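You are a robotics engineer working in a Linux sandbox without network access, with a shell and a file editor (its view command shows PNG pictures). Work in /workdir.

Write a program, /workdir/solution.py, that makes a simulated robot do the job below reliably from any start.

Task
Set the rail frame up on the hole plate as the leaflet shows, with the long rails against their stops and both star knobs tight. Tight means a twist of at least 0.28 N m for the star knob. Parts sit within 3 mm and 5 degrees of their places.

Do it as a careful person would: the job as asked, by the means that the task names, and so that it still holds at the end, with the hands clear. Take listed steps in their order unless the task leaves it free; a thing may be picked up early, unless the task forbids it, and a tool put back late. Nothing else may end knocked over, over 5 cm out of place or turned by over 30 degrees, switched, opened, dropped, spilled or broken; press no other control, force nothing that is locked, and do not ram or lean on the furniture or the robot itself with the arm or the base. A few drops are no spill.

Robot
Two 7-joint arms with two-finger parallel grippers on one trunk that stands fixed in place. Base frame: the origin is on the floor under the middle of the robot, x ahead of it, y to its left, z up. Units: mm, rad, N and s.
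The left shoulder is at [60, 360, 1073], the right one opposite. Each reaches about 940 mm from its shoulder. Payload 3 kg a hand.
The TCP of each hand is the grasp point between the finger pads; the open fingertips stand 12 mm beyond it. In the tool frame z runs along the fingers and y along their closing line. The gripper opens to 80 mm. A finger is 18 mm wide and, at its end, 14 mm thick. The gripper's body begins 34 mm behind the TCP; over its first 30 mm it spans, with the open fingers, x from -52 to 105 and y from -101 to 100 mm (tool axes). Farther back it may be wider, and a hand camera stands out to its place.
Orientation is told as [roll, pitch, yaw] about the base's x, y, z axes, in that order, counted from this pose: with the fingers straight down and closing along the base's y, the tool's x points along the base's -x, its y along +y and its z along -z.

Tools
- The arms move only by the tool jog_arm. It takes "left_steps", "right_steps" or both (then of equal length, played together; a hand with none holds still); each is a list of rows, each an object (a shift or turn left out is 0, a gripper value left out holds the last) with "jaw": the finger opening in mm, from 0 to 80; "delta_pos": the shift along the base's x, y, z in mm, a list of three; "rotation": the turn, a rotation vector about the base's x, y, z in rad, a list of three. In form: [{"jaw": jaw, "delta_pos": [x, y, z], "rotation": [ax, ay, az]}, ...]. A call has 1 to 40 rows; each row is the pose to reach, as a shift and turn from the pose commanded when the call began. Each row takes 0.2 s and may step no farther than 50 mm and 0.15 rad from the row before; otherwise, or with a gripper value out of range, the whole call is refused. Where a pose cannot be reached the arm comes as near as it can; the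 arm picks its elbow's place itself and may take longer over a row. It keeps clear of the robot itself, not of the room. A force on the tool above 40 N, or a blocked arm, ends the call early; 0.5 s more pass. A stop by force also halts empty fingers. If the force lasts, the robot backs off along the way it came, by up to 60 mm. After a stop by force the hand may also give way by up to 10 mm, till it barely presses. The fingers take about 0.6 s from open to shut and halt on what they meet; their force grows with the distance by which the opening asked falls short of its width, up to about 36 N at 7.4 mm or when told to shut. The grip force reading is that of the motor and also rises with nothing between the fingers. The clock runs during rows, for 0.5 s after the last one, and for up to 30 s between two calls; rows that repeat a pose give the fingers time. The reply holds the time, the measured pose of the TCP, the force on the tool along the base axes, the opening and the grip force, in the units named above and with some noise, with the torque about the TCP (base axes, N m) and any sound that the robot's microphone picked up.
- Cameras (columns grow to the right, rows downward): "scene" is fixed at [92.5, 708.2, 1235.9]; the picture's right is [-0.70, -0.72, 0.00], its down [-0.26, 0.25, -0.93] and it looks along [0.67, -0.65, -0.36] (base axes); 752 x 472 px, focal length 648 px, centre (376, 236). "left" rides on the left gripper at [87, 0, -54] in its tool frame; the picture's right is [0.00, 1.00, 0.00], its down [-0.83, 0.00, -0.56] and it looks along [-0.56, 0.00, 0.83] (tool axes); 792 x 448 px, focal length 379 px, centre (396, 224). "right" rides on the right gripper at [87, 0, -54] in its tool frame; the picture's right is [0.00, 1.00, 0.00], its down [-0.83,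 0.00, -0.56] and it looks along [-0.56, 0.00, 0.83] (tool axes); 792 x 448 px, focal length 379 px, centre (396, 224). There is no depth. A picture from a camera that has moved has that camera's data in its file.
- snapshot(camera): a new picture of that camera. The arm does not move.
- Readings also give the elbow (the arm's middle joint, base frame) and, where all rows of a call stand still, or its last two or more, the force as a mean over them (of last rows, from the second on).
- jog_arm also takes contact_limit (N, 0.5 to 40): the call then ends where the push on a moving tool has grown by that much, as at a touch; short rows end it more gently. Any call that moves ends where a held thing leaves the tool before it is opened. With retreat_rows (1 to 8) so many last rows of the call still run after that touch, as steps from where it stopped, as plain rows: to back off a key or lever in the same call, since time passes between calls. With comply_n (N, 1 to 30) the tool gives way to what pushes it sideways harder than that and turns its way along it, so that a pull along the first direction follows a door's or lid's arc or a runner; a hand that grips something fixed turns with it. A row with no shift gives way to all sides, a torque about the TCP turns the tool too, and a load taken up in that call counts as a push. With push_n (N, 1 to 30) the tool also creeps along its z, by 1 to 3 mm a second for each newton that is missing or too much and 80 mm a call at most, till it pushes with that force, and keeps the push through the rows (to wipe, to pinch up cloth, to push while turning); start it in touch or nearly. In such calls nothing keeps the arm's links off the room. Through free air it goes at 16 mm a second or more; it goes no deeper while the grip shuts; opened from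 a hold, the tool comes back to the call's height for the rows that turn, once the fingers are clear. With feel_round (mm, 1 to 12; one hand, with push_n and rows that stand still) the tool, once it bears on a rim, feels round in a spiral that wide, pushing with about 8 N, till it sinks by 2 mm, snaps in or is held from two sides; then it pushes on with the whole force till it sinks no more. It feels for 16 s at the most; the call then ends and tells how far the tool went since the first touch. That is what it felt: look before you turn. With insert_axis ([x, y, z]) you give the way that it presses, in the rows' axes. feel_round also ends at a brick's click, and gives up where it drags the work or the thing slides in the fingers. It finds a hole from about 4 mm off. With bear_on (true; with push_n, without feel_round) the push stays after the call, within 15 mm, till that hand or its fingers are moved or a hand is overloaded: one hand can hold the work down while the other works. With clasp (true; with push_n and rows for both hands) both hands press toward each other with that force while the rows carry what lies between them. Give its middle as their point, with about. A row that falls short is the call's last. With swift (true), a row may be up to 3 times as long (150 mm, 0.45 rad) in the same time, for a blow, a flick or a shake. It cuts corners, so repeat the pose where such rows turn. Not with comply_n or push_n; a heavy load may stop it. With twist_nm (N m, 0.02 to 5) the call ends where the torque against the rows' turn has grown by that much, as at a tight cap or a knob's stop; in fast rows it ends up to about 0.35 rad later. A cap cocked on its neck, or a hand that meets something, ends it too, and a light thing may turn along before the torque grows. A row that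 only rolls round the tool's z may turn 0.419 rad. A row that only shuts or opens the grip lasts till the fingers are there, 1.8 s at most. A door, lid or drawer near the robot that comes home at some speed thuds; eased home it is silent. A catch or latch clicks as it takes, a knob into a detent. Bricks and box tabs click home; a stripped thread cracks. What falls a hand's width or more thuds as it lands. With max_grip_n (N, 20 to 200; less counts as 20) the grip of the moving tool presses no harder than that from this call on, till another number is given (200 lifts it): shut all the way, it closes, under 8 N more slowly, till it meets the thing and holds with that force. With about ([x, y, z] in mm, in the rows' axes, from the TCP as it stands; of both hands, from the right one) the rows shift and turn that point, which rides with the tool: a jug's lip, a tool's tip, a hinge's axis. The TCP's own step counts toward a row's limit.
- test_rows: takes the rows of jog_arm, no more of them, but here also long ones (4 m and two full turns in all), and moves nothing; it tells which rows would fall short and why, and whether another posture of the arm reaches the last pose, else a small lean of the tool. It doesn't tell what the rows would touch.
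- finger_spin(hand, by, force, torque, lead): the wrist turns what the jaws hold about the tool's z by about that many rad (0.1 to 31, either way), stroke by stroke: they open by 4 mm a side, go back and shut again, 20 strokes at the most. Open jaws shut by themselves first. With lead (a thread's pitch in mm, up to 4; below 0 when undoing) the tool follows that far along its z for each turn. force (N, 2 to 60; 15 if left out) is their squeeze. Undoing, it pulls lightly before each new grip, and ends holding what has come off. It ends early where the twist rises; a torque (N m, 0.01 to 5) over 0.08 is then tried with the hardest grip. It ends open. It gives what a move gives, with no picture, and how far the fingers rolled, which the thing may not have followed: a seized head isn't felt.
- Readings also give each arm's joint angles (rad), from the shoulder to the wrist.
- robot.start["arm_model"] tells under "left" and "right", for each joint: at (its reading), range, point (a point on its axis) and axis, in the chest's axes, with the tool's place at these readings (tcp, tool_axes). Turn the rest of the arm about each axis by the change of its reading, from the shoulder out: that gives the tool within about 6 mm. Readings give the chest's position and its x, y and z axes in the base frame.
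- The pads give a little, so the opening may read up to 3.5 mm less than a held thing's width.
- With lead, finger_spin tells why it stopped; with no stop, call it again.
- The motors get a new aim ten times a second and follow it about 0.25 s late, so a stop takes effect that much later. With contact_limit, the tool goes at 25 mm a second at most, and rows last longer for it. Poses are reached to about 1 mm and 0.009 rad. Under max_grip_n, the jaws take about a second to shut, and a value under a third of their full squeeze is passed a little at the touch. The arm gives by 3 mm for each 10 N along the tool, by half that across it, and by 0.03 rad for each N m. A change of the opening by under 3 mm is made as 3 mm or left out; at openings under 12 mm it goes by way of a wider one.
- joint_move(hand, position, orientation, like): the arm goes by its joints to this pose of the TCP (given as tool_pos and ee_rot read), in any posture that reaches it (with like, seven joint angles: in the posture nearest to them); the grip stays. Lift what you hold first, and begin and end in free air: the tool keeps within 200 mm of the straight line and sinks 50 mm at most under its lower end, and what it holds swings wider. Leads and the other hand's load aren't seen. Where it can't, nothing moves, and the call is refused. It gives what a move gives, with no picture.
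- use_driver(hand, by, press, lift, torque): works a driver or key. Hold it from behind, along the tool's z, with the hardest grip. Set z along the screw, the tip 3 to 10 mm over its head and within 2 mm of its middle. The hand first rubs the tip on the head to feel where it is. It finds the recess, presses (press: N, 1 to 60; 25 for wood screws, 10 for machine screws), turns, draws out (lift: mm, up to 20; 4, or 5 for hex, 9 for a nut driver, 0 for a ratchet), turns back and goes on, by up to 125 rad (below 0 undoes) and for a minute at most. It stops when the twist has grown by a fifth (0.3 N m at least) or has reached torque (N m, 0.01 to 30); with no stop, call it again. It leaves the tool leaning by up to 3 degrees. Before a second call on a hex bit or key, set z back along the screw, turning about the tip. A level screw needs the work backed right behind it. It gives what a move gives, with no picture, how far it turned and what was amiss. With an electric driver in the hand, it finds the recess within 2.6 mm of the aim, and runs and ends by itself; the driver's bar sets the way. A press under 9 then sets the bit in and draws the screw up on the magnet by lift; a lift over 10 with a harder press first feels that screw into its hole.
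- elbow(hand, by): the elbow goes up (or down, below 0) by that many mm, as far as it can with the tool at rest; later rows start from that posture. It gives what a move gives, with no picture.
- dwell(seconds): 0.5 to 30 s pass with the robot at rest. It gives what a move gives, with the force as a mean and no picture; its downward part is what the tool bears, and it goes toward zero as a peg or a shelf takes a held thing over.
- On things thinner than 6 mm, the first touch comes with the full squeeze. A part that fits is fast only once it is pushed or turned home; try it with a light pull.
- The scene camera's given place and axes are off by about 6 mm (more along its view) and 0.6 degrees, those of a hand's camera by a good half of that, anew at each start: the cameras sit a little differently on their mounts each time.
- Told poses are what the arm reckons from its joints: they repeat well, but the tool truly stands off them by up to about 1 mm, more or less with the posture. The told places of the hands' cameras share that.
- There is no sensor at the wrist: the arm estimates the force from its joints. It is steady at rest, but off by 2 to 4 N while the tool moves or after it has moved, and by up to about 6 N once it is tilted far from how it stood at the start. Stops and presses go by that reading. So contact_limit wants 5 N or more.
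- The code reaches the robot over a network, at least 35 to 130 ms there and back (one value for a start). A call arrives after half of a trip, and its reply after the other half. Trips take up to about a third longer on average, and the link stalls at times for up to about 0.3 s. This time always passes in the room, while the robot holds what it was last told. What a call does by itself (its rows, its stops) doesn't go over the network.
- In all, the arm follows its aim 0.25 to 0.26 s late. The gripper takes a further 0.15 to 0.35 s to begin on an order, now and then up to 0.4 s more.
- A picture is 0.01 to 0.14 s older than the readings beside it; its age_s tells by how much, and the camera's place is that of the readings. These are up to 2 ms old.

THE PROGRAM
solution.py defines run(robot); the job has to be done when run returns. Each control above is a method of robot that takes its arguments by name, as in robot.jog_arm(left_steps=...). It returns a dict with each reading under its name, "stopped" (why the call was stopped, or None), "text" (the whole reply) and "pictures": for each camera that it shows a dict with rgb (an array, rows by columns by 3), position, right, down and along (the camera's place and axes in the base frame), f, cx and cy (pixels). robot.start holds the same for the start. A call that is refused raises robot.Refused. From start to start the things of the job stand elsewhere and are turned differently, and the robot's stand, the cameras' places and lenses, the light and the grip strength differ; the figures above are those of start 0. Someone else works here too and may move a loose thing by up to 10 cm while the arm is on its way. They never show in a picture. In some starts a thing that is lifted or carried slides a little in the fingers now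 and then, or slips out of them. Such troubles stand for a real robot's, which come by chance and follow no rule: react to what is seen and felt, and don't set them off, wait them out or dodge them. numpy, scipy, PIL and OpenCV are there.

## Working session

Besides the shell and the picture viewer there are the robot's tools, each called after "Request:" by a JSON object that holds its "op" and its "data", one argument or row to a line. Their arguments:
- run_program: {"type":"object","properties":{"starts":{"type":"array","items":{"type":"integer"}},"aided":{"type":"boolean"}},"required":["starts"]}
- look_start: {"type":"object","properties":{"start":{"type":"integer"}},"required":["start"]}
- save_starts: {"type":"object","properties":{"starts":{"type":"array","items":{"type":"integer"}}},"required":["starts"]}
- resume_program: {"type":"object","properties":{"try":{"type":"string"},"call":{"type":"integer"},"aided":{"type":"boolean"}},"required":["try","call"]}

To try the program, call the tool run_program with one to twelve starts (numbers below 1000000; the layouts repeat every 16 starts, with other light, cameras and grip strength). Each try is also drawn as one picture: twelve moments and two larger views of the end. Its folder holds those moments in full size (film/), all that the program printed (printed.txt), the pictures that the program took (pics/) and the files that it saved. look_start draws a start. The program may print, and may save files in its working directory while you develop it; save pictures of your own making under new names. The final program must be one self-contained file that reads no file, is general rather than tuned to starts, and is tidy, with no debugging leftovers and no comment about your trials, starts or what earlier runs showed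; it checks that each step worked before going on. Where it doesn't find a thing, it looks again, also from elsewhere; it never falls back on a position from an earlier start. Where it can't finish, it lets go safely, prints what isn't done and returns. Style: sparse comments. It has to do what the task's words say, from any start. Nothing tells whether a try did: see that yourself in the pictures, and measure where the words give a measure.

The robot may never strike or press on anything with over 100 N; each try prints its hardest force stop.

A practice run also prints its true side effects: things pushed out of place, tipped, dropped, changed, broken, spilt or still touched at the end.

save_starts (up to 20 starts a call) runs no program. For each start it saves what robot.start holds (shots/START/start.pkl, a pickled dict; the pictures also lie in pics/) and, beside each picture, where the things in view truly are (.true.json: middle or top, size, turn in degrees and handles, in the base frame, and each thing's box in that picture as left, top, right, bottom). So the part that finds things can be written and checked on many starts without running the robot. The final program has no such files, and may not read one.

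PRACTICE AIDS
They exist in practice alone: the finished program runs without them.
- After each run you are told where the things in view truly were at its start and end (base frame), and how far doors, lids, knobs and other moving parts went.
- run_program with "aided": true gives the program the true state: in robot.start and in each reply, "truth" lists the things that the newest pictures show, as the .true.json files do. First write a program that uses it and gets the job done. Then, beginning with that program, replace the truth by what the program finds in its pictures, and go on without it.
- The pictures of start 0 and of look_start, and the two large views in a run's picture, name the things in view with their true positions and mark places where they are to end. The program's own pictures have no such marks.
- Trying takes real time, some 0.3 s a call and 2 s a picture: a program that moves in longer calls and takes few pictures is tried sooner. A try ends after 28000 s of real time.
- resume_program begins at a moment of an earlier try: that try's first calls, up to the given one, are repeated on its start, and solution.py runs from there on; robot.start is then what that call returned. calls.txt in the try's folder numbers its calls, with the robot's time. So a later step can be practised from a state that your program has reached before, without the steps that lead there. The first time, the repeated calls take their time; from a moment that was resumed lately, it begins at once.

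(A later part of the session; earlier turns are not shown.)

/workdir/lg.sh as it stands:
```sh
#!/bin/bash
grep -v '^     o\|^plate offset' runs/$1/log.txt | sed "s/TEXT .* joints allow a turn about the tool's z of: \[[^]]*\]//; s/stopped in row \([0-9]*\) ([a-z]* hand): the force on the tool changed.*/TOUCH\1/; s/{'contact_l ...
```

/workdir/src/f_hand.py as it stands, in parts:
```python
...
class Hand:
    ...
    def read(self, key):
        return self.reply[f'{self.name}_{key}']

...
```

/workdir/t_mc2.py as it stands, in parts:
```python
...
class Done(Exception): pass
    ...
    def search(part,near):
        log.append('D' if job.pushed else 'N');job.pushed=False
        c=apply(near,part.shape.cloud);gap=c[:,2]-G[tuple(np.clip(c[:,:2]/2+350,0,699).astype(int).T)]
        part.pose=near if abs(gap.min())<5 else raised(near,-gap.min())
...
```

Request:
{"op": "resume_program", "data": {
  "try": "030_start247",
  "call": 89,
  "aided": true
}}

```text
start 247: the program ran to its end; ended at 310 s after 51 calls; force stops 1, the hardest at 40 N; side effects: none; picture: runs/031_start247/film.png
truly, at the start (base frame, mm): stop pin middle [672.0, 284.0, 775.0], turned -77.0 degrees; stop pin middle [683.0, 236.0, 775.0], turned -77.0 degrees; stop pin middle [721.0, 296.0, 775.0], turned -77.0 degrees; stop pin middle [732.0, 247.0, 775.0], turned -77.0 degrees; stop pin middle [769.0, 307.0, 775.0], turned -77.0 degrees; stop pin middle [781.0, 258.0, 775.0], turned -77.0 degrees; earth post middle [829.0, 270.0, 778.0], turned -77.0 degrees; long frame rail middle [584.0, 215.0, 755.0], turned -92.0 degrees; short frame rail middle [717.0, -285.0, 755.0], turned -6.0 degrees; clamp bar middle [878.0, -371.0, 756.0], turned -4.0 degrees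; thrust washer middle [744.0, -361.0, 754.0], turned -94.0 degrees; long frame rail middle [579.0, -175.0, 755.0], turned -91.0 degrees; short frame rail middle [836.0, -267.0, 755.0], turned 25.0 degrees; clamp bar middle [874.0, -425.0, 756.0], turned -4.0 degrees; thrust washer middle [740.0, -416.0, 754.0], turned -94.0 degrees; star knob middle [704.0, 403.0, 757.0], turned -92.0 degrees
truly, at the end (base frame, mm): stop pin middle [599.0, 60.0, 752.0], turned 85.0 degrees; stop pin middle [683.0, 236.0, 775.0], turned -77.0 degrees; stop pin middle [721.0, 296.0, 775.0], turned -77.0 degrees; stop pin middle [732.0, 247.0, 775.0], turned -77.0 degrees; stop pin middle [769.0, 307.0, 775.0], turned -77.0 degrees; stop pin middle [781.0, 258.0, 775.0], turned -77.0 degrees; earth post middle [829.0, 270.0, 778.0], turned -77.0 degrees; long frame rail middle [585.0, 235.0, 755.0], turned -91.0 degrees; short frame rail middle [717.0, -285.0, 755.0], turned -6.0 degrees; clamp bar middle [878.0, -371.0, 756.0], turned -4.0 degrees; thrust washer middle [744.0, -361.0, 754.0], turned -94.0 degrees; long frame rail middle [579.0, -175.0, 755.0], turned -91.0 degrees; short frame rail middle [836.0, -267.0, 755.0], turned 25.0 degrees; clamp bar middle [874.0, -425.0, 756.0], turned -4.0 degrees; thrust washer middle [740.0, -416.0, 754.0], turned -94.0 degrees; star knob middle [704.0, 403.0, 757.0], turned -92.0 degrees
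[-182.3    58.01  -15.5 ] -> [-181.34   82.92  -16.48] [-1.    0.06  0.02]
[-181.34   82.92  -16.48] -> [-181.02   80.78  -15.77] [-0.99  0.1   0.01]
```

```bash
cd /workdir && ./lg.sh $(ls runs | tail -1) | grep -v '^refind' | grep -v ' jaw 79' | head -50; cat tmp/mc_wash.txt
```

```text
 205.3 l jog 5 [-182.59 52.43 135.54] F [-1.1, 1.6, -3.0] jaw 69.0 0.0 
examine stop pin [-191.23 57.62 -39. ] -> [-153.31 57.28 -15.79] axis [-1. 0.03 0.01] [(0.34), (0.69)] [True, True, True] False True
nudge stop pin [ 0.8 31.99 0. ] [-0.01 -0.56 -0.83] True
 225.7 l jog 40 [-193.07 52.3 135.56] F [1.6, 1.2, -2.1] jaw 0.0 22.6 
 226.9 l jog 3 [-193.47 51.8 54.56] F [1.0, 1.6, -1.7] jaw 0.0 22.6 
 229.0 l jog 4 c14 [-193.85 52.19 31.6 ] F [0.3, 0.9, -2.5] jaw 0.0 22.7 
 231.8 l jog 11 c6 [-193.55 52.29 12.2 ] F [2.1, 3.0, -0.5] jaw 0.0 22.6 
 233.0 l jog 3 {'push_n': 7} [-193.55 49.19 8.5 ] F [0.4, 0.2, -1.7] jaw 0.0 22.3 
 235.6 l jog 12 {'push_n': 7, 'contact_limit': 12} [-194.15 62.79 -6.2 ] F [0.0, 2.5, 1.6] jaw 0.0 22.9 TOUCH11
 | stops so far: 1, the hardest at 40 N | TOUCH11
 237.2 l jog 5 [-193.45 62.49 23.8 ] F [1.4, 2.4, -0.3] jaw 0.0 22.6 
 238.8 l jog 5 [-193.75 62.49 135.2 ] F [-0.6, 0.0, -0.6] jaw 0.0 23.1 
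examine stop pin [-189.02 83.18 -39. ] -> [-152.28 81.18 -16.53] axis [-1. 0.07 0.02] [(0.29), (0.6)] [True, True, True] True True
examine stop pin [-70.96 275.48 -2.48] -> [-71.15 278.39 -9.17] axis [-0.02 -0.08 1. ] [(0.19), 0.0] [True, False, False] False True
examine stop pin [-189.32 85.03 -39. ] -> [-152.39 81.27 -16.99] axis [-1. 0.06 0.02] [(0.3), (0.68)] [True, True, True] False True
nudge stop pin [ -1.82 -31.95 -0. ] [ 0.01 0.15 -0.99] True
 275.5 l jog 19 [-190.58 96.47 50.98] F [1.9, 0.3, -3.9] jaw 0.0 22.4 
 277.4 l jog 4 c14 [-190.72 95.34 29.07] F [2.3, 0.1, -1.3] jaw 0.0 22.6 
 278.4 l jog 2 c14 [-190.72 96.54 29.97] F [1.2, -0.5, -1.8] jaw 0.0 23.5 
 281.1 l jog 12 c6 [-191.12 95.93 14.97] F [1.3, 0.2, -0.9] jaw 0.0 22.6 TOUCH11
 | stops so far: 1, the hardest at 40 N | TOUCH11
 282.4 l jog 4 c6 [-190.62 95.94 14.97] F [0.7, 0.8, -1.7] jaw 0.0 22.6 TOUCH4
 | stops so far: 1, the hardest at 40 N | TOUCH4
 283.6 l jog 3 {'push_n': 7} [-189.82 95.74 14.77] F [-3.0, 2.0, 8.9] jaw 0.0 22.6 
 284.8 l jog 12 {'push_n': 7, 'contact_limit': 12} [-188.72 92.64 14.77] F [1.6, 1.1, -2.9] jaw 0.0 22.5 TOUCH3
 | stops so far: 1, the hardest at 40 N | TOUCH3
 286.4 l jog 5 [-188.82 93.44 44.77] F [-0.5, 0.2, 0.4] jaw 0.0 23.3 
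 288.0 l jog 5 [-188.32 93.14 134.87] F [-0.2, 1.3, -3.2] jaw 0.0 22.9 
examine stop pin [-189.27 79.59 -39. ] -> [-152.16 77.9 -16.19] axis [-0.99 0.1 0.01] [(0.27), (0.64)] [True, True, True] False True
10 15 N direct [-29. -19.   4.] [0. 0. 1.]
4 15 D direct [-1. 33.  4.] [0. 0. 1.]
7 16 N direct [  27. -134.    4.] [0. 0. 1.]
10 15 N direct [-31.  16.   4.] [0. 0. 1.]
3 15 D direct [ -31. -119.    4.] [0. 0. 1.]
1 15 D direct [-31. -30.   4.] [0. 0. 1.]
4 16 N direct [ -31. -135.    4.] [0. 0. 1.]
wash 0 {' direct': 87, 'N direct': 4, 'D direct': 3, 'R direct': 6} 254
```

```bash
cd /workdir && for r in 242 244 247; do echo == $r; grep -n 'DROP\|slipped\|FAILED\|^STEP.*\(bar\|long rail \|short rail\|knob\)\|^meeting\|^STATE' runs/024_start$r/log.txt | grep -B4 'FAILED' | cut -c1-110; done; grep -A3 '^DROP clamp' runs/024_start242/log.txt | cut -c1-120;  grep -A3 '^DROP long' runs/024_start244/log.txt | cut -c1-120
```

```text
== 242
635:STEP right clamp bar 1135
644:DROP clamp bar [  22.55 -167.78   83.59]
648:SETBACK DROP clamp bar
669:meeting [-129.86   15.66  124.81] [ 0.58  0.49 -0.65] [-68.34  12.82 136.04] [-0.38 -0.66 -0.65] (np.float
681:FAILED there is no room to set the clamp bar down
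--
701:DROP washer [ -53.13 -377.52   28.33]
705:SETBACK DROP washer
732:STATE 15 1280.1
773:SETBACK the washer slipped out of the fingers
1036:FAILED it failed six times
== 244
401:STEP far long rail 626
411:DROP long rail [  32.95 -154.98  115.19]
417:SETBACK DROP long rail
461:meeting [ -6.54 -16.98 126.66] [ 0.14  0.72 -0.68] [-68.66  18.94 115.58] [ 0.14 -0.72 -0.68] (np.float64(
473:FAILED there is no room to set the long rail down
484:STATE 10 789.6
485:STEP near long rail 788
2068:FAILED it failed six times
2071:STATE 11 3790.9
2093:STATE 12 3804.2
2094:STEP left clamp bar 3803
4260:FAILED it failed six times
4263:STATE 13 6997.0
4264:STEP right clamp bar 6996
6475:FAILED it failed six times
6478:STATE 14 10399.2
6488:DROP washer [ -36.72 -100.68   94.51]
6492:SETBACK DROP washer
6560:STATE 15 10518.0
6840:FAILED it failed six times
--
6914:STATE 18 11178.6
6915:STEP right star knob 11178
6924:DROP star knob [-46.11 276.02  51.22]
6927:SETBACK DROP star knob
7019:FAILED it failed six times
== 247
48:STATE 00 85.7
57:DROP stop pin [-36.32 242.67  96.63]
60:SETBACK DROP stop pin
186:FAILED it failed six times
--
358:STATE 07 453.9
359:STEP left short rail 453
369:SETBACK the short rail slipped out of the fingers
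453:meeting [-34.63 -11.4  126.02] [-0.14  0.76 -0.64] [-82.81  20.29 113.77] [ 0.38 -0.67 -0.64] (np.float64(
529:FAILED it failed six times
--
782:DROP long rail [-72.74  -4.7   90.36]
788:SETBACK DROP long rail
920:meeting [-143.12    8.91   99.1 ] [ 0.38  0.63 -0.68] [-72.18  21.03 113.36] [-0.12 -0.73 -0.68] (np.float
945:STATE 11 1531.1
1015:FAILED it failed six times
--
1093:DROP washer [ -39.96 -396.35   28.73]
1097:SETBACK DROP washer
1134:STATE 15 1778.2
1153:STATE 16 1802.6
1203:FAILED it failed six times
--
1219:SETBACK DROP star knob
1273:STATE 18 2117.1
1274:STEP right star knob 2116
1288:SETBACK the star knob slipped out of the fingers
1448:FAILED the star knob was not found
1451:STATE 19 2719.7
1496:FAILED not seen in place: long rail
DROP clamp bar [  22.55 -167.78   83.59]
  1153.2 r jog 2  [  22.55 -168.28   83.69] F [1.1, 0.4, -0.1] jaw 32.9 0.0  
   TRUTH clamp bar [ 1. 75. 36.] 0.0 tilt 0
   TRUTH clamp bar [  32. -165.   25.] -10.0 tilt 88
DROP long rail [  32.95 -154.98  115.19]
  654.0 r jog 2  [  33.25 -154.78  115.59] F [0.5, 0.3, -0.1] jaw 47.8 0.1  
   TRUTH long frame rail [-189.  216.  -13.] -83.0 tilt 0
   TRUTH short frame rail [ 1. 74. 15.] 0.0 tilt 0
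```

```bash
cd /workdir && grep -n ' 115[3-6]\.' runs/024_start242/calls.txt; grep -n ' 65[4-7]\.' runs/024_start244/calls.txt;  grep -n ' 46[4-6]\.' runs/024_start247/calls.txt; sed -n 636,640p runs/024_start242/log.txt | cut -c1-100;  sed -n 402,407p runs/024_start244/log.txt | cut -c1-100; sed -n 1270,1310p runs/024_start247/log.txt | grep -v '^     o' | cut -c1-150
```

```text
521:521 1153.2 s jog_arm
522:522 1155.9 s dwell
523:523 1156.0 s snapshot
339:339 654.0 s jog_arm
340:340 656.6 s dwell
341:341 656.7 s snapshot
342:342 657.8 s jog_arm
248:248 464.6 s jog_arm
249:249 465.7 s jog_arm
250:250 466.9 s jog_arm
  1137.5 r jog 2  [  1.06  75.56 135.73] F [0.7, 2.0, -2.1] jaw 35.9 0.0  
  1141.6 r jog 18  [  83.64 -428.05   40.63] F [1.3, 0.8, 1.0] jaw 35.9 0.1  
refind clamp bar [  83.98 -428.11  -18.14] [-0.2  -0.33 -0.15] 0.96 True
  1143.4 r jog 4 {'contact_limit': 14} [  84.62 -428.23   18.89] F [2.3, 1.6, -1.7] jaw 35.9 0.0  
  1145.2 r jog 6 {'contact_limit': 9.0} [  83.42 -428.03   -1.31] F [2.3, 0.1, 0.3] jaw 35.9 0.1  
  635.8 l jog 40  [-257.06  385.27  237.06] F [0.3, -1.8, -0.8] jaw 50.7 0.1  
  638.4 l jog 10  [-310.4   489.95  260.26] F [1.8, -0.9, -1.5] jaw 50.7 0.0  
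  642.5 r jog 17  [-168.89 -161.82   42.29] F [1.3, -1.0, 0.3] jaw 50.7 0.1  
refind long rail [-167.97 -162.41  -27.57] [ 0.77 -0.    0.08] 0.94 True
  644.3 r jog 4 {'contact_limit': 14} [-167.75 -162.9    20.99] F [0.5, 0.0, 0.5] jaw 50.7 0.1  
  646.1 r jog 6 {'contact_limit': 9.0} [-167.85 -162.2     0.09] F [0.5, 0.2, 1.2] jaw 50.7 0.1  
  2113.4 l jog 7  [-0.59 74.01 79.12] F [0.2, 0.2, -4.3] jaw 62.4 0.0  
  2114.4 l jog 2 {'contact_limit': 9.0} [ 0.31 75.51 78.72] F [0.4, 1.2, -3.1] jaw 62.4 0.1  
  2116.0 l jog 5  [  0.11  75.81 120.52] F [2.5, 1.4, -2.5] jaw 62.4 0.2  
STATE 18 2117.1
STEP right star knob 2116
  2118.3 l jog 2  [  0.01  75.91 134.92] F [0.9, 0.1, -1.4] jaw 62.4 0.0  
  2122.8 l jog 19  [ 31.69 434.42  43.02] F [-0.5, -0.8, -1.0] jaw 52.5 0.0  
refind star knob [ 31.16 435.12 -28.49] [-0.34  0.05  0.33] 0.7 True
  2124.6 l jog 4 {'contact_limit': 14} [ 31.32 435.46  20.1 ] F [3.1, 0.2, -3.3] jaw 52.5 0.1  
  2126.4 l jog 5 {'contact_limit': 9.0} [ 30.92 434.66   0.6 ] F [-0.2, 0.4, -3.1] jaw 52.5 0.1  
  2128.1 l jog 2  [ 30.92 434.76   0.6 ] F [0.1, 0.4, -3.2] jaw 40.3 28.8  
  2129.7 l jog 5  [ 30.62 435.46  27.3 ] F [1.5, -0.7, 0.5] jaw 40.3 28.8  
  2136.0 l jog 29  [-181.82  -10.62   26.3 ] F [0.2, 0.1, -3.4] jaw 40.3 28.9  
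grip star knob [0.16 0.04 0.2 ] [  2.45 -15.58  -0.19] 0.78 0.81
plate offset [0. 0. 0.]
  2137.9 l jog 9 {'contact_limit': 7} [-182.35  -10.07   11.19] F [2.2, 1.5, -1.3] jaw 24.8 0.1 stopped in row 5 (left hand): the held thing left the 
     TEXT left joints allow a turn about the tool's z of: [1.222, -5.585] | stopped in row 5 (left hand): the held thing left the tool; the commanded 
SETBACK the star knob slipped out of the fingers
  2146.5 l jog 40  [-276.98  360.1   227.29] F [0.6, -1.5, -3.1] jaw 13.9 28.5  
  2149.9 l jog 14  [-310.12  489.89  259.99] F [2.4, -0.9, -0.7] jaw 13.9 28.7  
  2158.5 r jog 40  [-228.14  -86.58  201.31] F [-0.9, 0.8, 1.8] jaw 79.9 0.1  
  2160.9 r jog 9  [-212.     -9.69  189.81] F [0.8, 1.7, 1.4] jaw 79.9 0.1  
  2164.8 r jog 2  [-199.87    0.51  190.21] F [0.9, 1.4, 0.4] jaw 79.9 0.0  
  2169.4 r jog 5  [-80.43  -0.38 190.16] F [0.6, 0.5, 0.2] jaw 79.9 0.0  
  2174.5 r jog 7  [-199.94 -149.91  189.91] F [0.0, 1.4, 0.3] jaw 79.9 0.1  
  2178.6 r jog 3  [-229.99 -179.43  135.06] F [0.1, 2.1, -0.4] jaw 79.9 0.1  
  2180.5 r jog 5  [-230.28  -57.77  134.91] F [2.1, 1.6, 0.2] jaw 79.9 0.1  
examine star knob [-269.81 -118.97  -27.89] -> [-274.38 -118.    -40.98] axis [-0.  0.  1.] [np.float64(0.18), 0.0] [True, True, True] True True
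  2190.0 r jog 40  [-296.57 -421.34  239.31] F [1.7, 2.7, -1.4] jaw 79.9 0.1  
  2192.4 r jog 9  [-310.21 -490.34  259.81] F [2.4, 1.9, -0.7] jaw 79.9 0.1  
  2201.0 l jog 40  [-217.62  204.52  201.49] F [3.3, 0.6, -3.0] jaw 79.9 0.1  
     TEXT left joints allow a turn about the tool's z of: [2.269, -3.316] | heard: thud, thud
  2203.4 l jog 9  [-200.2   150.13  190.39] F [0.8, 0.9, -2.3] jaw 79.9 0.1  
  2214.8 l jog 40  [-292.35  436.49  248.44] F [2.5, -0.8, -3.1] jaw 79.9 0.1  
  2217.1 l jog 9  [-310.07  489.89  259.84] F [1.6, -0.4, -0.9] jaw 79.9 0.0  
  2225.9 r jog 40  [-116.54 -204.05  201.41] F [-0.8, 2.4, 0.0] jaw 79.9 0.0  
  2228.3 r jog 9  [ -79.01 -150.67  190.41] F [-0.9, 0.3, 0.8] jaw 79.9 0.0  
```

```bash
cd /workdir && python - <<'E'
import glob,re
n=0
for f in sorted(glob.glob('runs/*/log.txt')):
    L=open(f).read().split('\n')
    for i,l in enumerate(L):
        if l.startswith('SETBACK') and 'slipped' in l:
            prev=next(x for x in L[i::-1] if re.match(r'  \d',x));h=prev.split()[1]
            nxt=next((x for x in L[i:] if re.match(r'  \d',x) and x.split()[1]==h),'')
            g=lambda s:re.search(r'jaw (\S+) (\S+)',s).groups() if s else None
            z=re.search(r'(\S+) *\] F',prev)[1]
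            n+=1;print(f[5:17],l[12:22],'z',z,g(prev),g(nxt),'left' in prev.split('stopped')[-1][20:]) if g(nxt) and float(g(nxt)[0])>1 or float(g(prev)[1])>5 else None
print(n)
E
```

```text
013_start193 stop pin s z 52.8 ('0.0', '25.8') ('79.9', '0.0') True
013_start196 stop pin s z 53.42 ('0.0', '23.5') ('0.0', '23.6') True
013_start198 stop pin s z 53.42 ('0.0', '19.3') ('0.0', '19.2') True
013_start198 washer sli z 134.89 ('0.0', '13.7') ('80.1', '0.0') True
013_start202 star knob  z 134.47 ('0.0', '21.4') ('79.7', '0.0') True
013_start205 earth post z 134.8 ('0.0', '19.5') ('79.7', '0.1') True
013_start207 short rail z 103.28 ('0.0', '33.0') ('0.0', '32.9') False
017_start193 stop pin s z 53.34 ('0.0', '25.4') ('0.0', '25.8') True
017_start204 earth post z 62.49 ('0.0', '22.2') ('0.0', '22.1') True
017_start204 earth post z 65.27 ('0.0', '19.8') ('0.0', '19.8') True
018_start204 stop pin s z 134.68 ('0.0', '20.2') ('80.0', '0.1') True
019_start210 stop pin s z 134.86 ('0.0', '26.6') ('80.1', '0.1') True
019_start210 star knob  z 131.77 ('0.0', '26.1') ('79.8', '0.0') True
019_start214 earth post z 185.03 ('0.0', '15.9') ('79.6', '0.1') True
019_start214 washer sli z 135.89 ('0.0', '15.0') ('79.6', '0.1') True
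019_start217 stop pin s z 52.56 ('0.0', '19.5') ('0.0', '19.4') True
019_start217 long rail  z 135.1 ('26.4', '0.1') ('79.9', '0.2') True
019_start217 washer sli z 127.34 ('0.0', '14.6') ('0.0', '13.9') True
019_start218 stop pin s z 44.13 ('0.0', '16.6') ('0.0', '16.5') True
019_start223 stop pin s z 135.74 ('0.0', '15.7') ('79.9', '0.0') True
019_start223 earth post z 135.98 ('0.0', '17.7') ('79.9', '0.1') True
019_start223 long rail  z 128.59 ('0.0', '13.0') ('0.0', '12.7') True
019_start223 long rail  z 135.03 ('20.3', '0.2') ('79.9', '0.0') True
020_start325 washer sli z 63.96 ('0.0', '29.9') ('0.0', '29.9') True
021_start222 earth post z 85.01 ('0.0', '30.8') ('0.0', '31.0') True
021_start222 star knob  z 112.32 ('0.0', '30.9') ('0.0', '30.6') True
021_start228 washer sli z 43.61 ('0.0', '19.5') ('0.0', '19.6') True
023_start335 clamp bar  z 99.73 ('0.0', '22.3') ('0.0', '22.7') True
023_start337 stop pin s z 123.82 ('0.0', '18.6') ('0.0', '18.9') True
023_start338 stop pin s z 61.64 ('0.0', '16.0') ('0.0', '15.8') True
023_start338 long rail  z 93.47 ('0.0', '18.9') ('0.0', '17.8') True
023_start338 washer sli z 27.59 ('0.0', '13.1') ('0.0', '12.9') True
023_start340 short rail z 106.54 ('0.0', '25.7') ('0.0', '25.3') True
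024_start240 washer sli z 67.89 ('0.0', '15.8') ('0.0', '15.8') True
024_start242 short rail z 87.48 ('0.0', '19.8') ('0.0', '19.5') True
024_start242 washer sli z 71.48 ('9.2', '25.4') ('9.2', '25.1') True
024_start247 short rail z 54.78 ('0.0', '8.0') ('0.0', '22.8') True
024_start247 star knob  z 11.19 ('24.8', '0.1') ('13.9', '28.5') True
44
```

```bash
cd /workdir && cat src/f_hand.py && cat build.sh mkres.sh lg.sh
```

```text
# ---------------------------------------------------------------- the hands

HAND_BOXES = [([-21, -102, -100], [21, 102, -34]), ([-53, -23, -85], [-20, 23, -39]),
              ([70, -24, -85], [106, 24, -42]), ([20, -12, -100], [80, 12, -60]),
              ([-55, -55, -260], [55, 55, -90])]
CRUISE = 135.0


def clearance(tool, jaw, cloud, floor=TABLE):
    """The least gap between a hand at this pose and the table or a cloud of points."""
    low, high = np.array(finger_boxes(jaw) + HAND_BOXES, np.float32).transpose(1, 0, 2)
    middle, half = (low + high) / 2, (high - low) / 2
    gap = (apply(tool, middle)[:, 2] - half @ np.abs(tool[2, :3])).min() - floor
    local = apply(inverse(tool), cloud).astype(np.float32)
    for m, h in zip(middle, half):
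        gap = (np.abs(local - m) - h).max(1).min(initial=gap)
    return gap


def hand_cloud(tool, jaw):
    fingers = [box_points(*box, 4.0) for box in finger_boxes(jaw)]
    return apply(tool, np.vstack(fingers + [box_points(*box, 13.0) for box in HAND_BOXES]))


class Hand:
    def __init__(self, robot, name):
        self.robot, self.name = robot, name
        self.side = 1 if name == 'left' else -1
        self.plate = np.eye(4)
        self.mount = np.zeros(6)
        self.bias = np.zeros(3)
        self.reply = robot.start
        self.part = self.grip = self.width = self.source = None

    def read(self, key):
        return self.reply[f'{self.name}_{key}']

    @property
    def tool(self):
        R = Rotation.from_euler('xyz', self.read('ee_rot')).as_matrix() @ FINGERS_DOWN
        return inverse(self.plate) @ pose(np.array(self.read('tool_pos')) - self.bias, R)

    @property
    def shoulder(self):
        return apply(inverse(self.plate), [60.0, 360.0 * self.side, 1073.0])

    def look(self):
        raw = self.robot.snapshot(camera=self.name)['pictures'][self.name]
        picture = Picture(raw, self.read('opening'), self.mount, self.plate)
        self.bias = self.bias + 0.3 * self.plate[:3, :3] @ (self.tool[:3, 3] - picture.tool[:3, 3])
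        return picture

    def wrist(self, T):
        """How far the wrist is from the shoulder at a pose, and about how far its last joint is turned."""
        z = T[:3, 2]
        out = T[:3, 3] - 207 * z - self.shoulder
        radial = out - (out @ z) * z
        stretch = np.hypot(np.linalg.norm(radial) - 88, out @ z)
        roll = self.side * np.arctan2(radial @ T[:3, 1], -radial @ T[:3, 0])
        return stretch, 0.85 + wrap(roll - 0.85)

    def reaches(self, T, longest=713.0):
        stretch, roll = self.wrist(T)
        return stretch < longest and -2.05 < roll < 3.8

    def at_ease(self, T):
        """Whether a pose that leans far sideways leaves the wrist well bent and its last joint off its ends."""
        droop = np.tan(0.048 * np.sqrt(max(720 - self.wrist(T)[0], 0)))
        x, y, z = unit(unit(drawn_back(T, 207)[:3, 3] - self.shoulder) - droop * UP) @ T[:3, :3]
        return self.reaches(T) and z < 0.8 and abs(wrap(self.side * np.arctan2(y, -x) - 0.8)) < 2.55

    def within_reach(self, T):
        """A pose in free air, drawn toward the shoulder as far as the arm needs."""
        beyond = max(0.0, self.wrist(T)[0] - 712)
        return shifted(T, 1.2 * beyond * unit((self.shoulder - T[:3, 3]) * [1, 1, 0]))

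    def unwound(self, T):
        """A pose as place, yaw and lean, the yaw counted the way that the last joint allows."""
        z = T[:3, 2]
        swing = np.cross(-UP, z)
        swing = unit(swing) * np.arctan2(np.linalg.norm(swing), -z[2])
        yaw = heading(turn(*-swing) @ T[:3, :3] @ FINGERS_DOWN)
        out = T[:3, 3] - self.shoulder
        about = np.arctan2(out[1], out[0]) - self.side * self.wrist(T)[1]
        yaw = about + wrap(yaw - about)
        return np.r_[T[:3, 3], yaw, (turn(z=-yaw) @ swing)[:2]]

    def call(self, control, **arguments):
        self.reply = getattr(self.robot, control)(**arguments)
        log_call(self, control, arguments)  #D
        stopped = self.reply['stopped']
        if self.part and (self.read('opening') < 8 or 'left the tool' in (stopped or '')):
            part, self.part = self.part, None
            part.lose(self.tool)
            raise Setback(f'the {part.shape.name} slipped out of the fingers')
        return stopped

    def play(self, rows, **options):
        return self.call('jog_arm', **{f'{self.name}_steps': rows}, **options)

    def between(self, A, B, step):
        """Poses on the straight way from A to B, a row apart, with a gentle start and end."""
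        a, b = self.unwound(A), self.unwound(B)
        way, angle = np.linalg.norm(b[:3] - a[:3]), abs(b[3] - a[3]) + np.linalg.norm(b[4:] - a[4:])
        count = int(max(way / step, angle / 0.125, (way + 140 * angle) / 45)) + 1
        shares = np.r_[0.5, np.arange(1.5, count), count] if count > 2 and step > 10 else np.arange(1, count + 1)
        stations = a + np.outer(shares / count, b - a)
        return [pose(x[:3], turn(z=x[3]) @ turn(x[4], x[5]) @ FINGERS_DOWN) for x in stations]

    def move(self, *poses, step=45.0, jaw=None, **options):
        """Goes through the poses in straight lines; returns why it stopped short, if it did."""
        start = self.tool
        rows = [T for A, B in zip((start, *poses), poses) for T in self.between(A, B, step)]
        rows = [self.within_reach(T) if T[2, 3] > CRUISE - 5 else T for T in rows + rows[-1:]]
        to_base = self.plate[:3, :3]
        while rows:
            batch, rows = rows[:40], rows[40:]
            steps = [{'delta_pos': (to_base @ (T[:3, 3] - start[:3, 3])).tolist(),
                      'rotation': (to_base @ rotvec(T[:3, :3] @ start[:3, :3].T)).tolist(),
                      **({} if jaw is None else {'jaw': float(jaw)})} for T in batch]
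            stopped = self.play(steps, **options)
            start = batch[-1]
            if stopped or self.miss(start) > 10 or askew(self.tool, start) > 0.1:
                return stopped or 'out of reach'
        return None

    def miss(self, T):
        return np.linalg.norm(self.tool[:3, 3] - T[:3, 3])

    def settle(self, T, within=0.6):
        for _ in range(3):
            touched = self.move(T, step=10, contact_limit=14)
            if touched or apart(self.tool, T) < within and askew(self.tool, T) < 0.008:
                break

    def travel(self, T, jaw=None):
        """Goes to a pose by way of a height that clears everything on the table."""
        T = self.within_reach(T) if T[2, 3] > CRUISE - 5 else T
        for attempt in range(4):
            if attempt == 2:
                self.unwind()
            here = self.tool
            near = apart(here, T) < 12 and askew(here, T) < 0.15
            way = [] if near else [raised(P, CRUISE - P[2, 3]) for P in (here, T) if P[2, 3] < CRUISE - 5]
            if way and here[2, 3] < CRUISE - 5 and jaw is not None:
                self.move(way.pop(0))
            stopped = self.move(*way, T, jaw=jaw)
            if not stopped and self.miss(T) < 4:
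                return
            if stopped not in (None, 'out of reach'):
                break
        raise Setback(f'the {self.name} hand did not get where it was sent')

    def unwind(self):
        """Brings an arm whose joints have run to their ends back into the posture in which it began."""
        here = self.tool
        self.move(raised(here, max(0, CRUISE - here[2, 3])), pose([-230, here[1, 3], 260], here[:3, :3]))
        if self.tool[2, 3] > CRUISE - 5:
            like = self.robot.start[f'{self.name}_joint angles']
            for reply in (self.reply, self.robot.start):
                position, orientation = reply[f'{self.name}_tool_pos'], reply[f'{self.name}_ee_rot']
                with contextlib.suppress(self.robot.Refused):
                    self.call('joint_move', hand=self.name, position=position, orientation=orientation, like=like)

    def feel_to(self, T, step=5.0, force=9.0):
        """Moves gently till it is there or touches something; returns how far it is from the pose."""
        for _ in range(3):
            before = self.miss(T)
            if not self.move(T, step=step, contact_limit=force) or not 1.5 < self.miss(T) < before - 1.5:
                break
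        return self.miss(T)

    def set_jaw(self, jaw):
        self.play([{'jaw': float(jaw)}] * 2)
        return self.read('opening')

    def park(self):
        T = pose([-310, 490 * self.side, 260], aim(self.side * -0.9, 0.1))
        if self.miss(T) > 20:
            self.travel(T)


#!/bin/bash
# build.sh [runfile] : development build; build.sh final : the program without debugging lines
cd /workdir/src
if [ "$1" = final ]; then cat [a-w]_*.py z_run.py | grep -v '#D$' > ../solution.py
else cat [a-w]_*.py x_debug.py ${1:-z_run.py} > ../solution.py; fi
python -m pyflakes ../solution.py 2>/dev/null; python -c "compile(open('../solution.py').read(),'s','exec')"
#!/bin/bash
# mkres.sh run state hand x y : resume harness; the part stored nearest (x, y) was dropped under that hand
cat > src/y_k.py <<F


def run(robot):
    job = Job(robot)
    load_state(job, '/workdir/runs/$1/state_%02d.pkl' % $2)
    robot.start.update({'left_joint angles': [-0.01, -0.159, 0.01, 2.306, 0.002, 0.995, -0.002], 'right_joint angles': [0.342, -0.098, 0.093, 2.323, 0.01, 0.916, 0.428]})
    for h in job.hands: h.reply = dict(h.reply)
    robot.start.update(left_tool_pos=[546.6, 359.9, 1051.0], left_ee_rot=[0, 0, 0], right_tool_pos=[508.2, -151.7, 1020.1], right_ee_rot=[0, 0, 0])
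    name, *step = job.steps()[$2 + 1]
    part = min((p for p in job.parts if p.pose is not None and p.place is None and p.shape is not RACK), key=lambda p: apart(p.pose, pose([$4, $5, 0])))
    part.lose(job.$3.tool)
    note('STEP', name, part.shape.name)
    count, examine = [0], job.examine
    def limited(*a):
        count[0] += 1
        if count[0] > ${6:-5}: raise Trouble('test cut short')
        return examine(*a)
    job.examine = limited
    try:
        job.persist(*step)
        print(name, 'done')
    except Trouble as e:
        print(name, 'FAILED', e)
    job.stand_down()
F
./build.sh y_k.py
#!/bin/bash
grep -v '^     o\|^plate offset' runs/$1/log.txt | sed "s/TEXT .* joints allow a turn about the tool's z of: \[[^]]*\]//; s/stopped in row \([0-9]*\) ([a-z]* hand): the force on the tool changed.*/TOUCH\1/; s/{'contact_limit': \([0-9.]*\)}/c\1/; s/  */ /g; s/np.float64//g" | grep -v '^ | TOUCH' | cut -c1-${2:-160}
```

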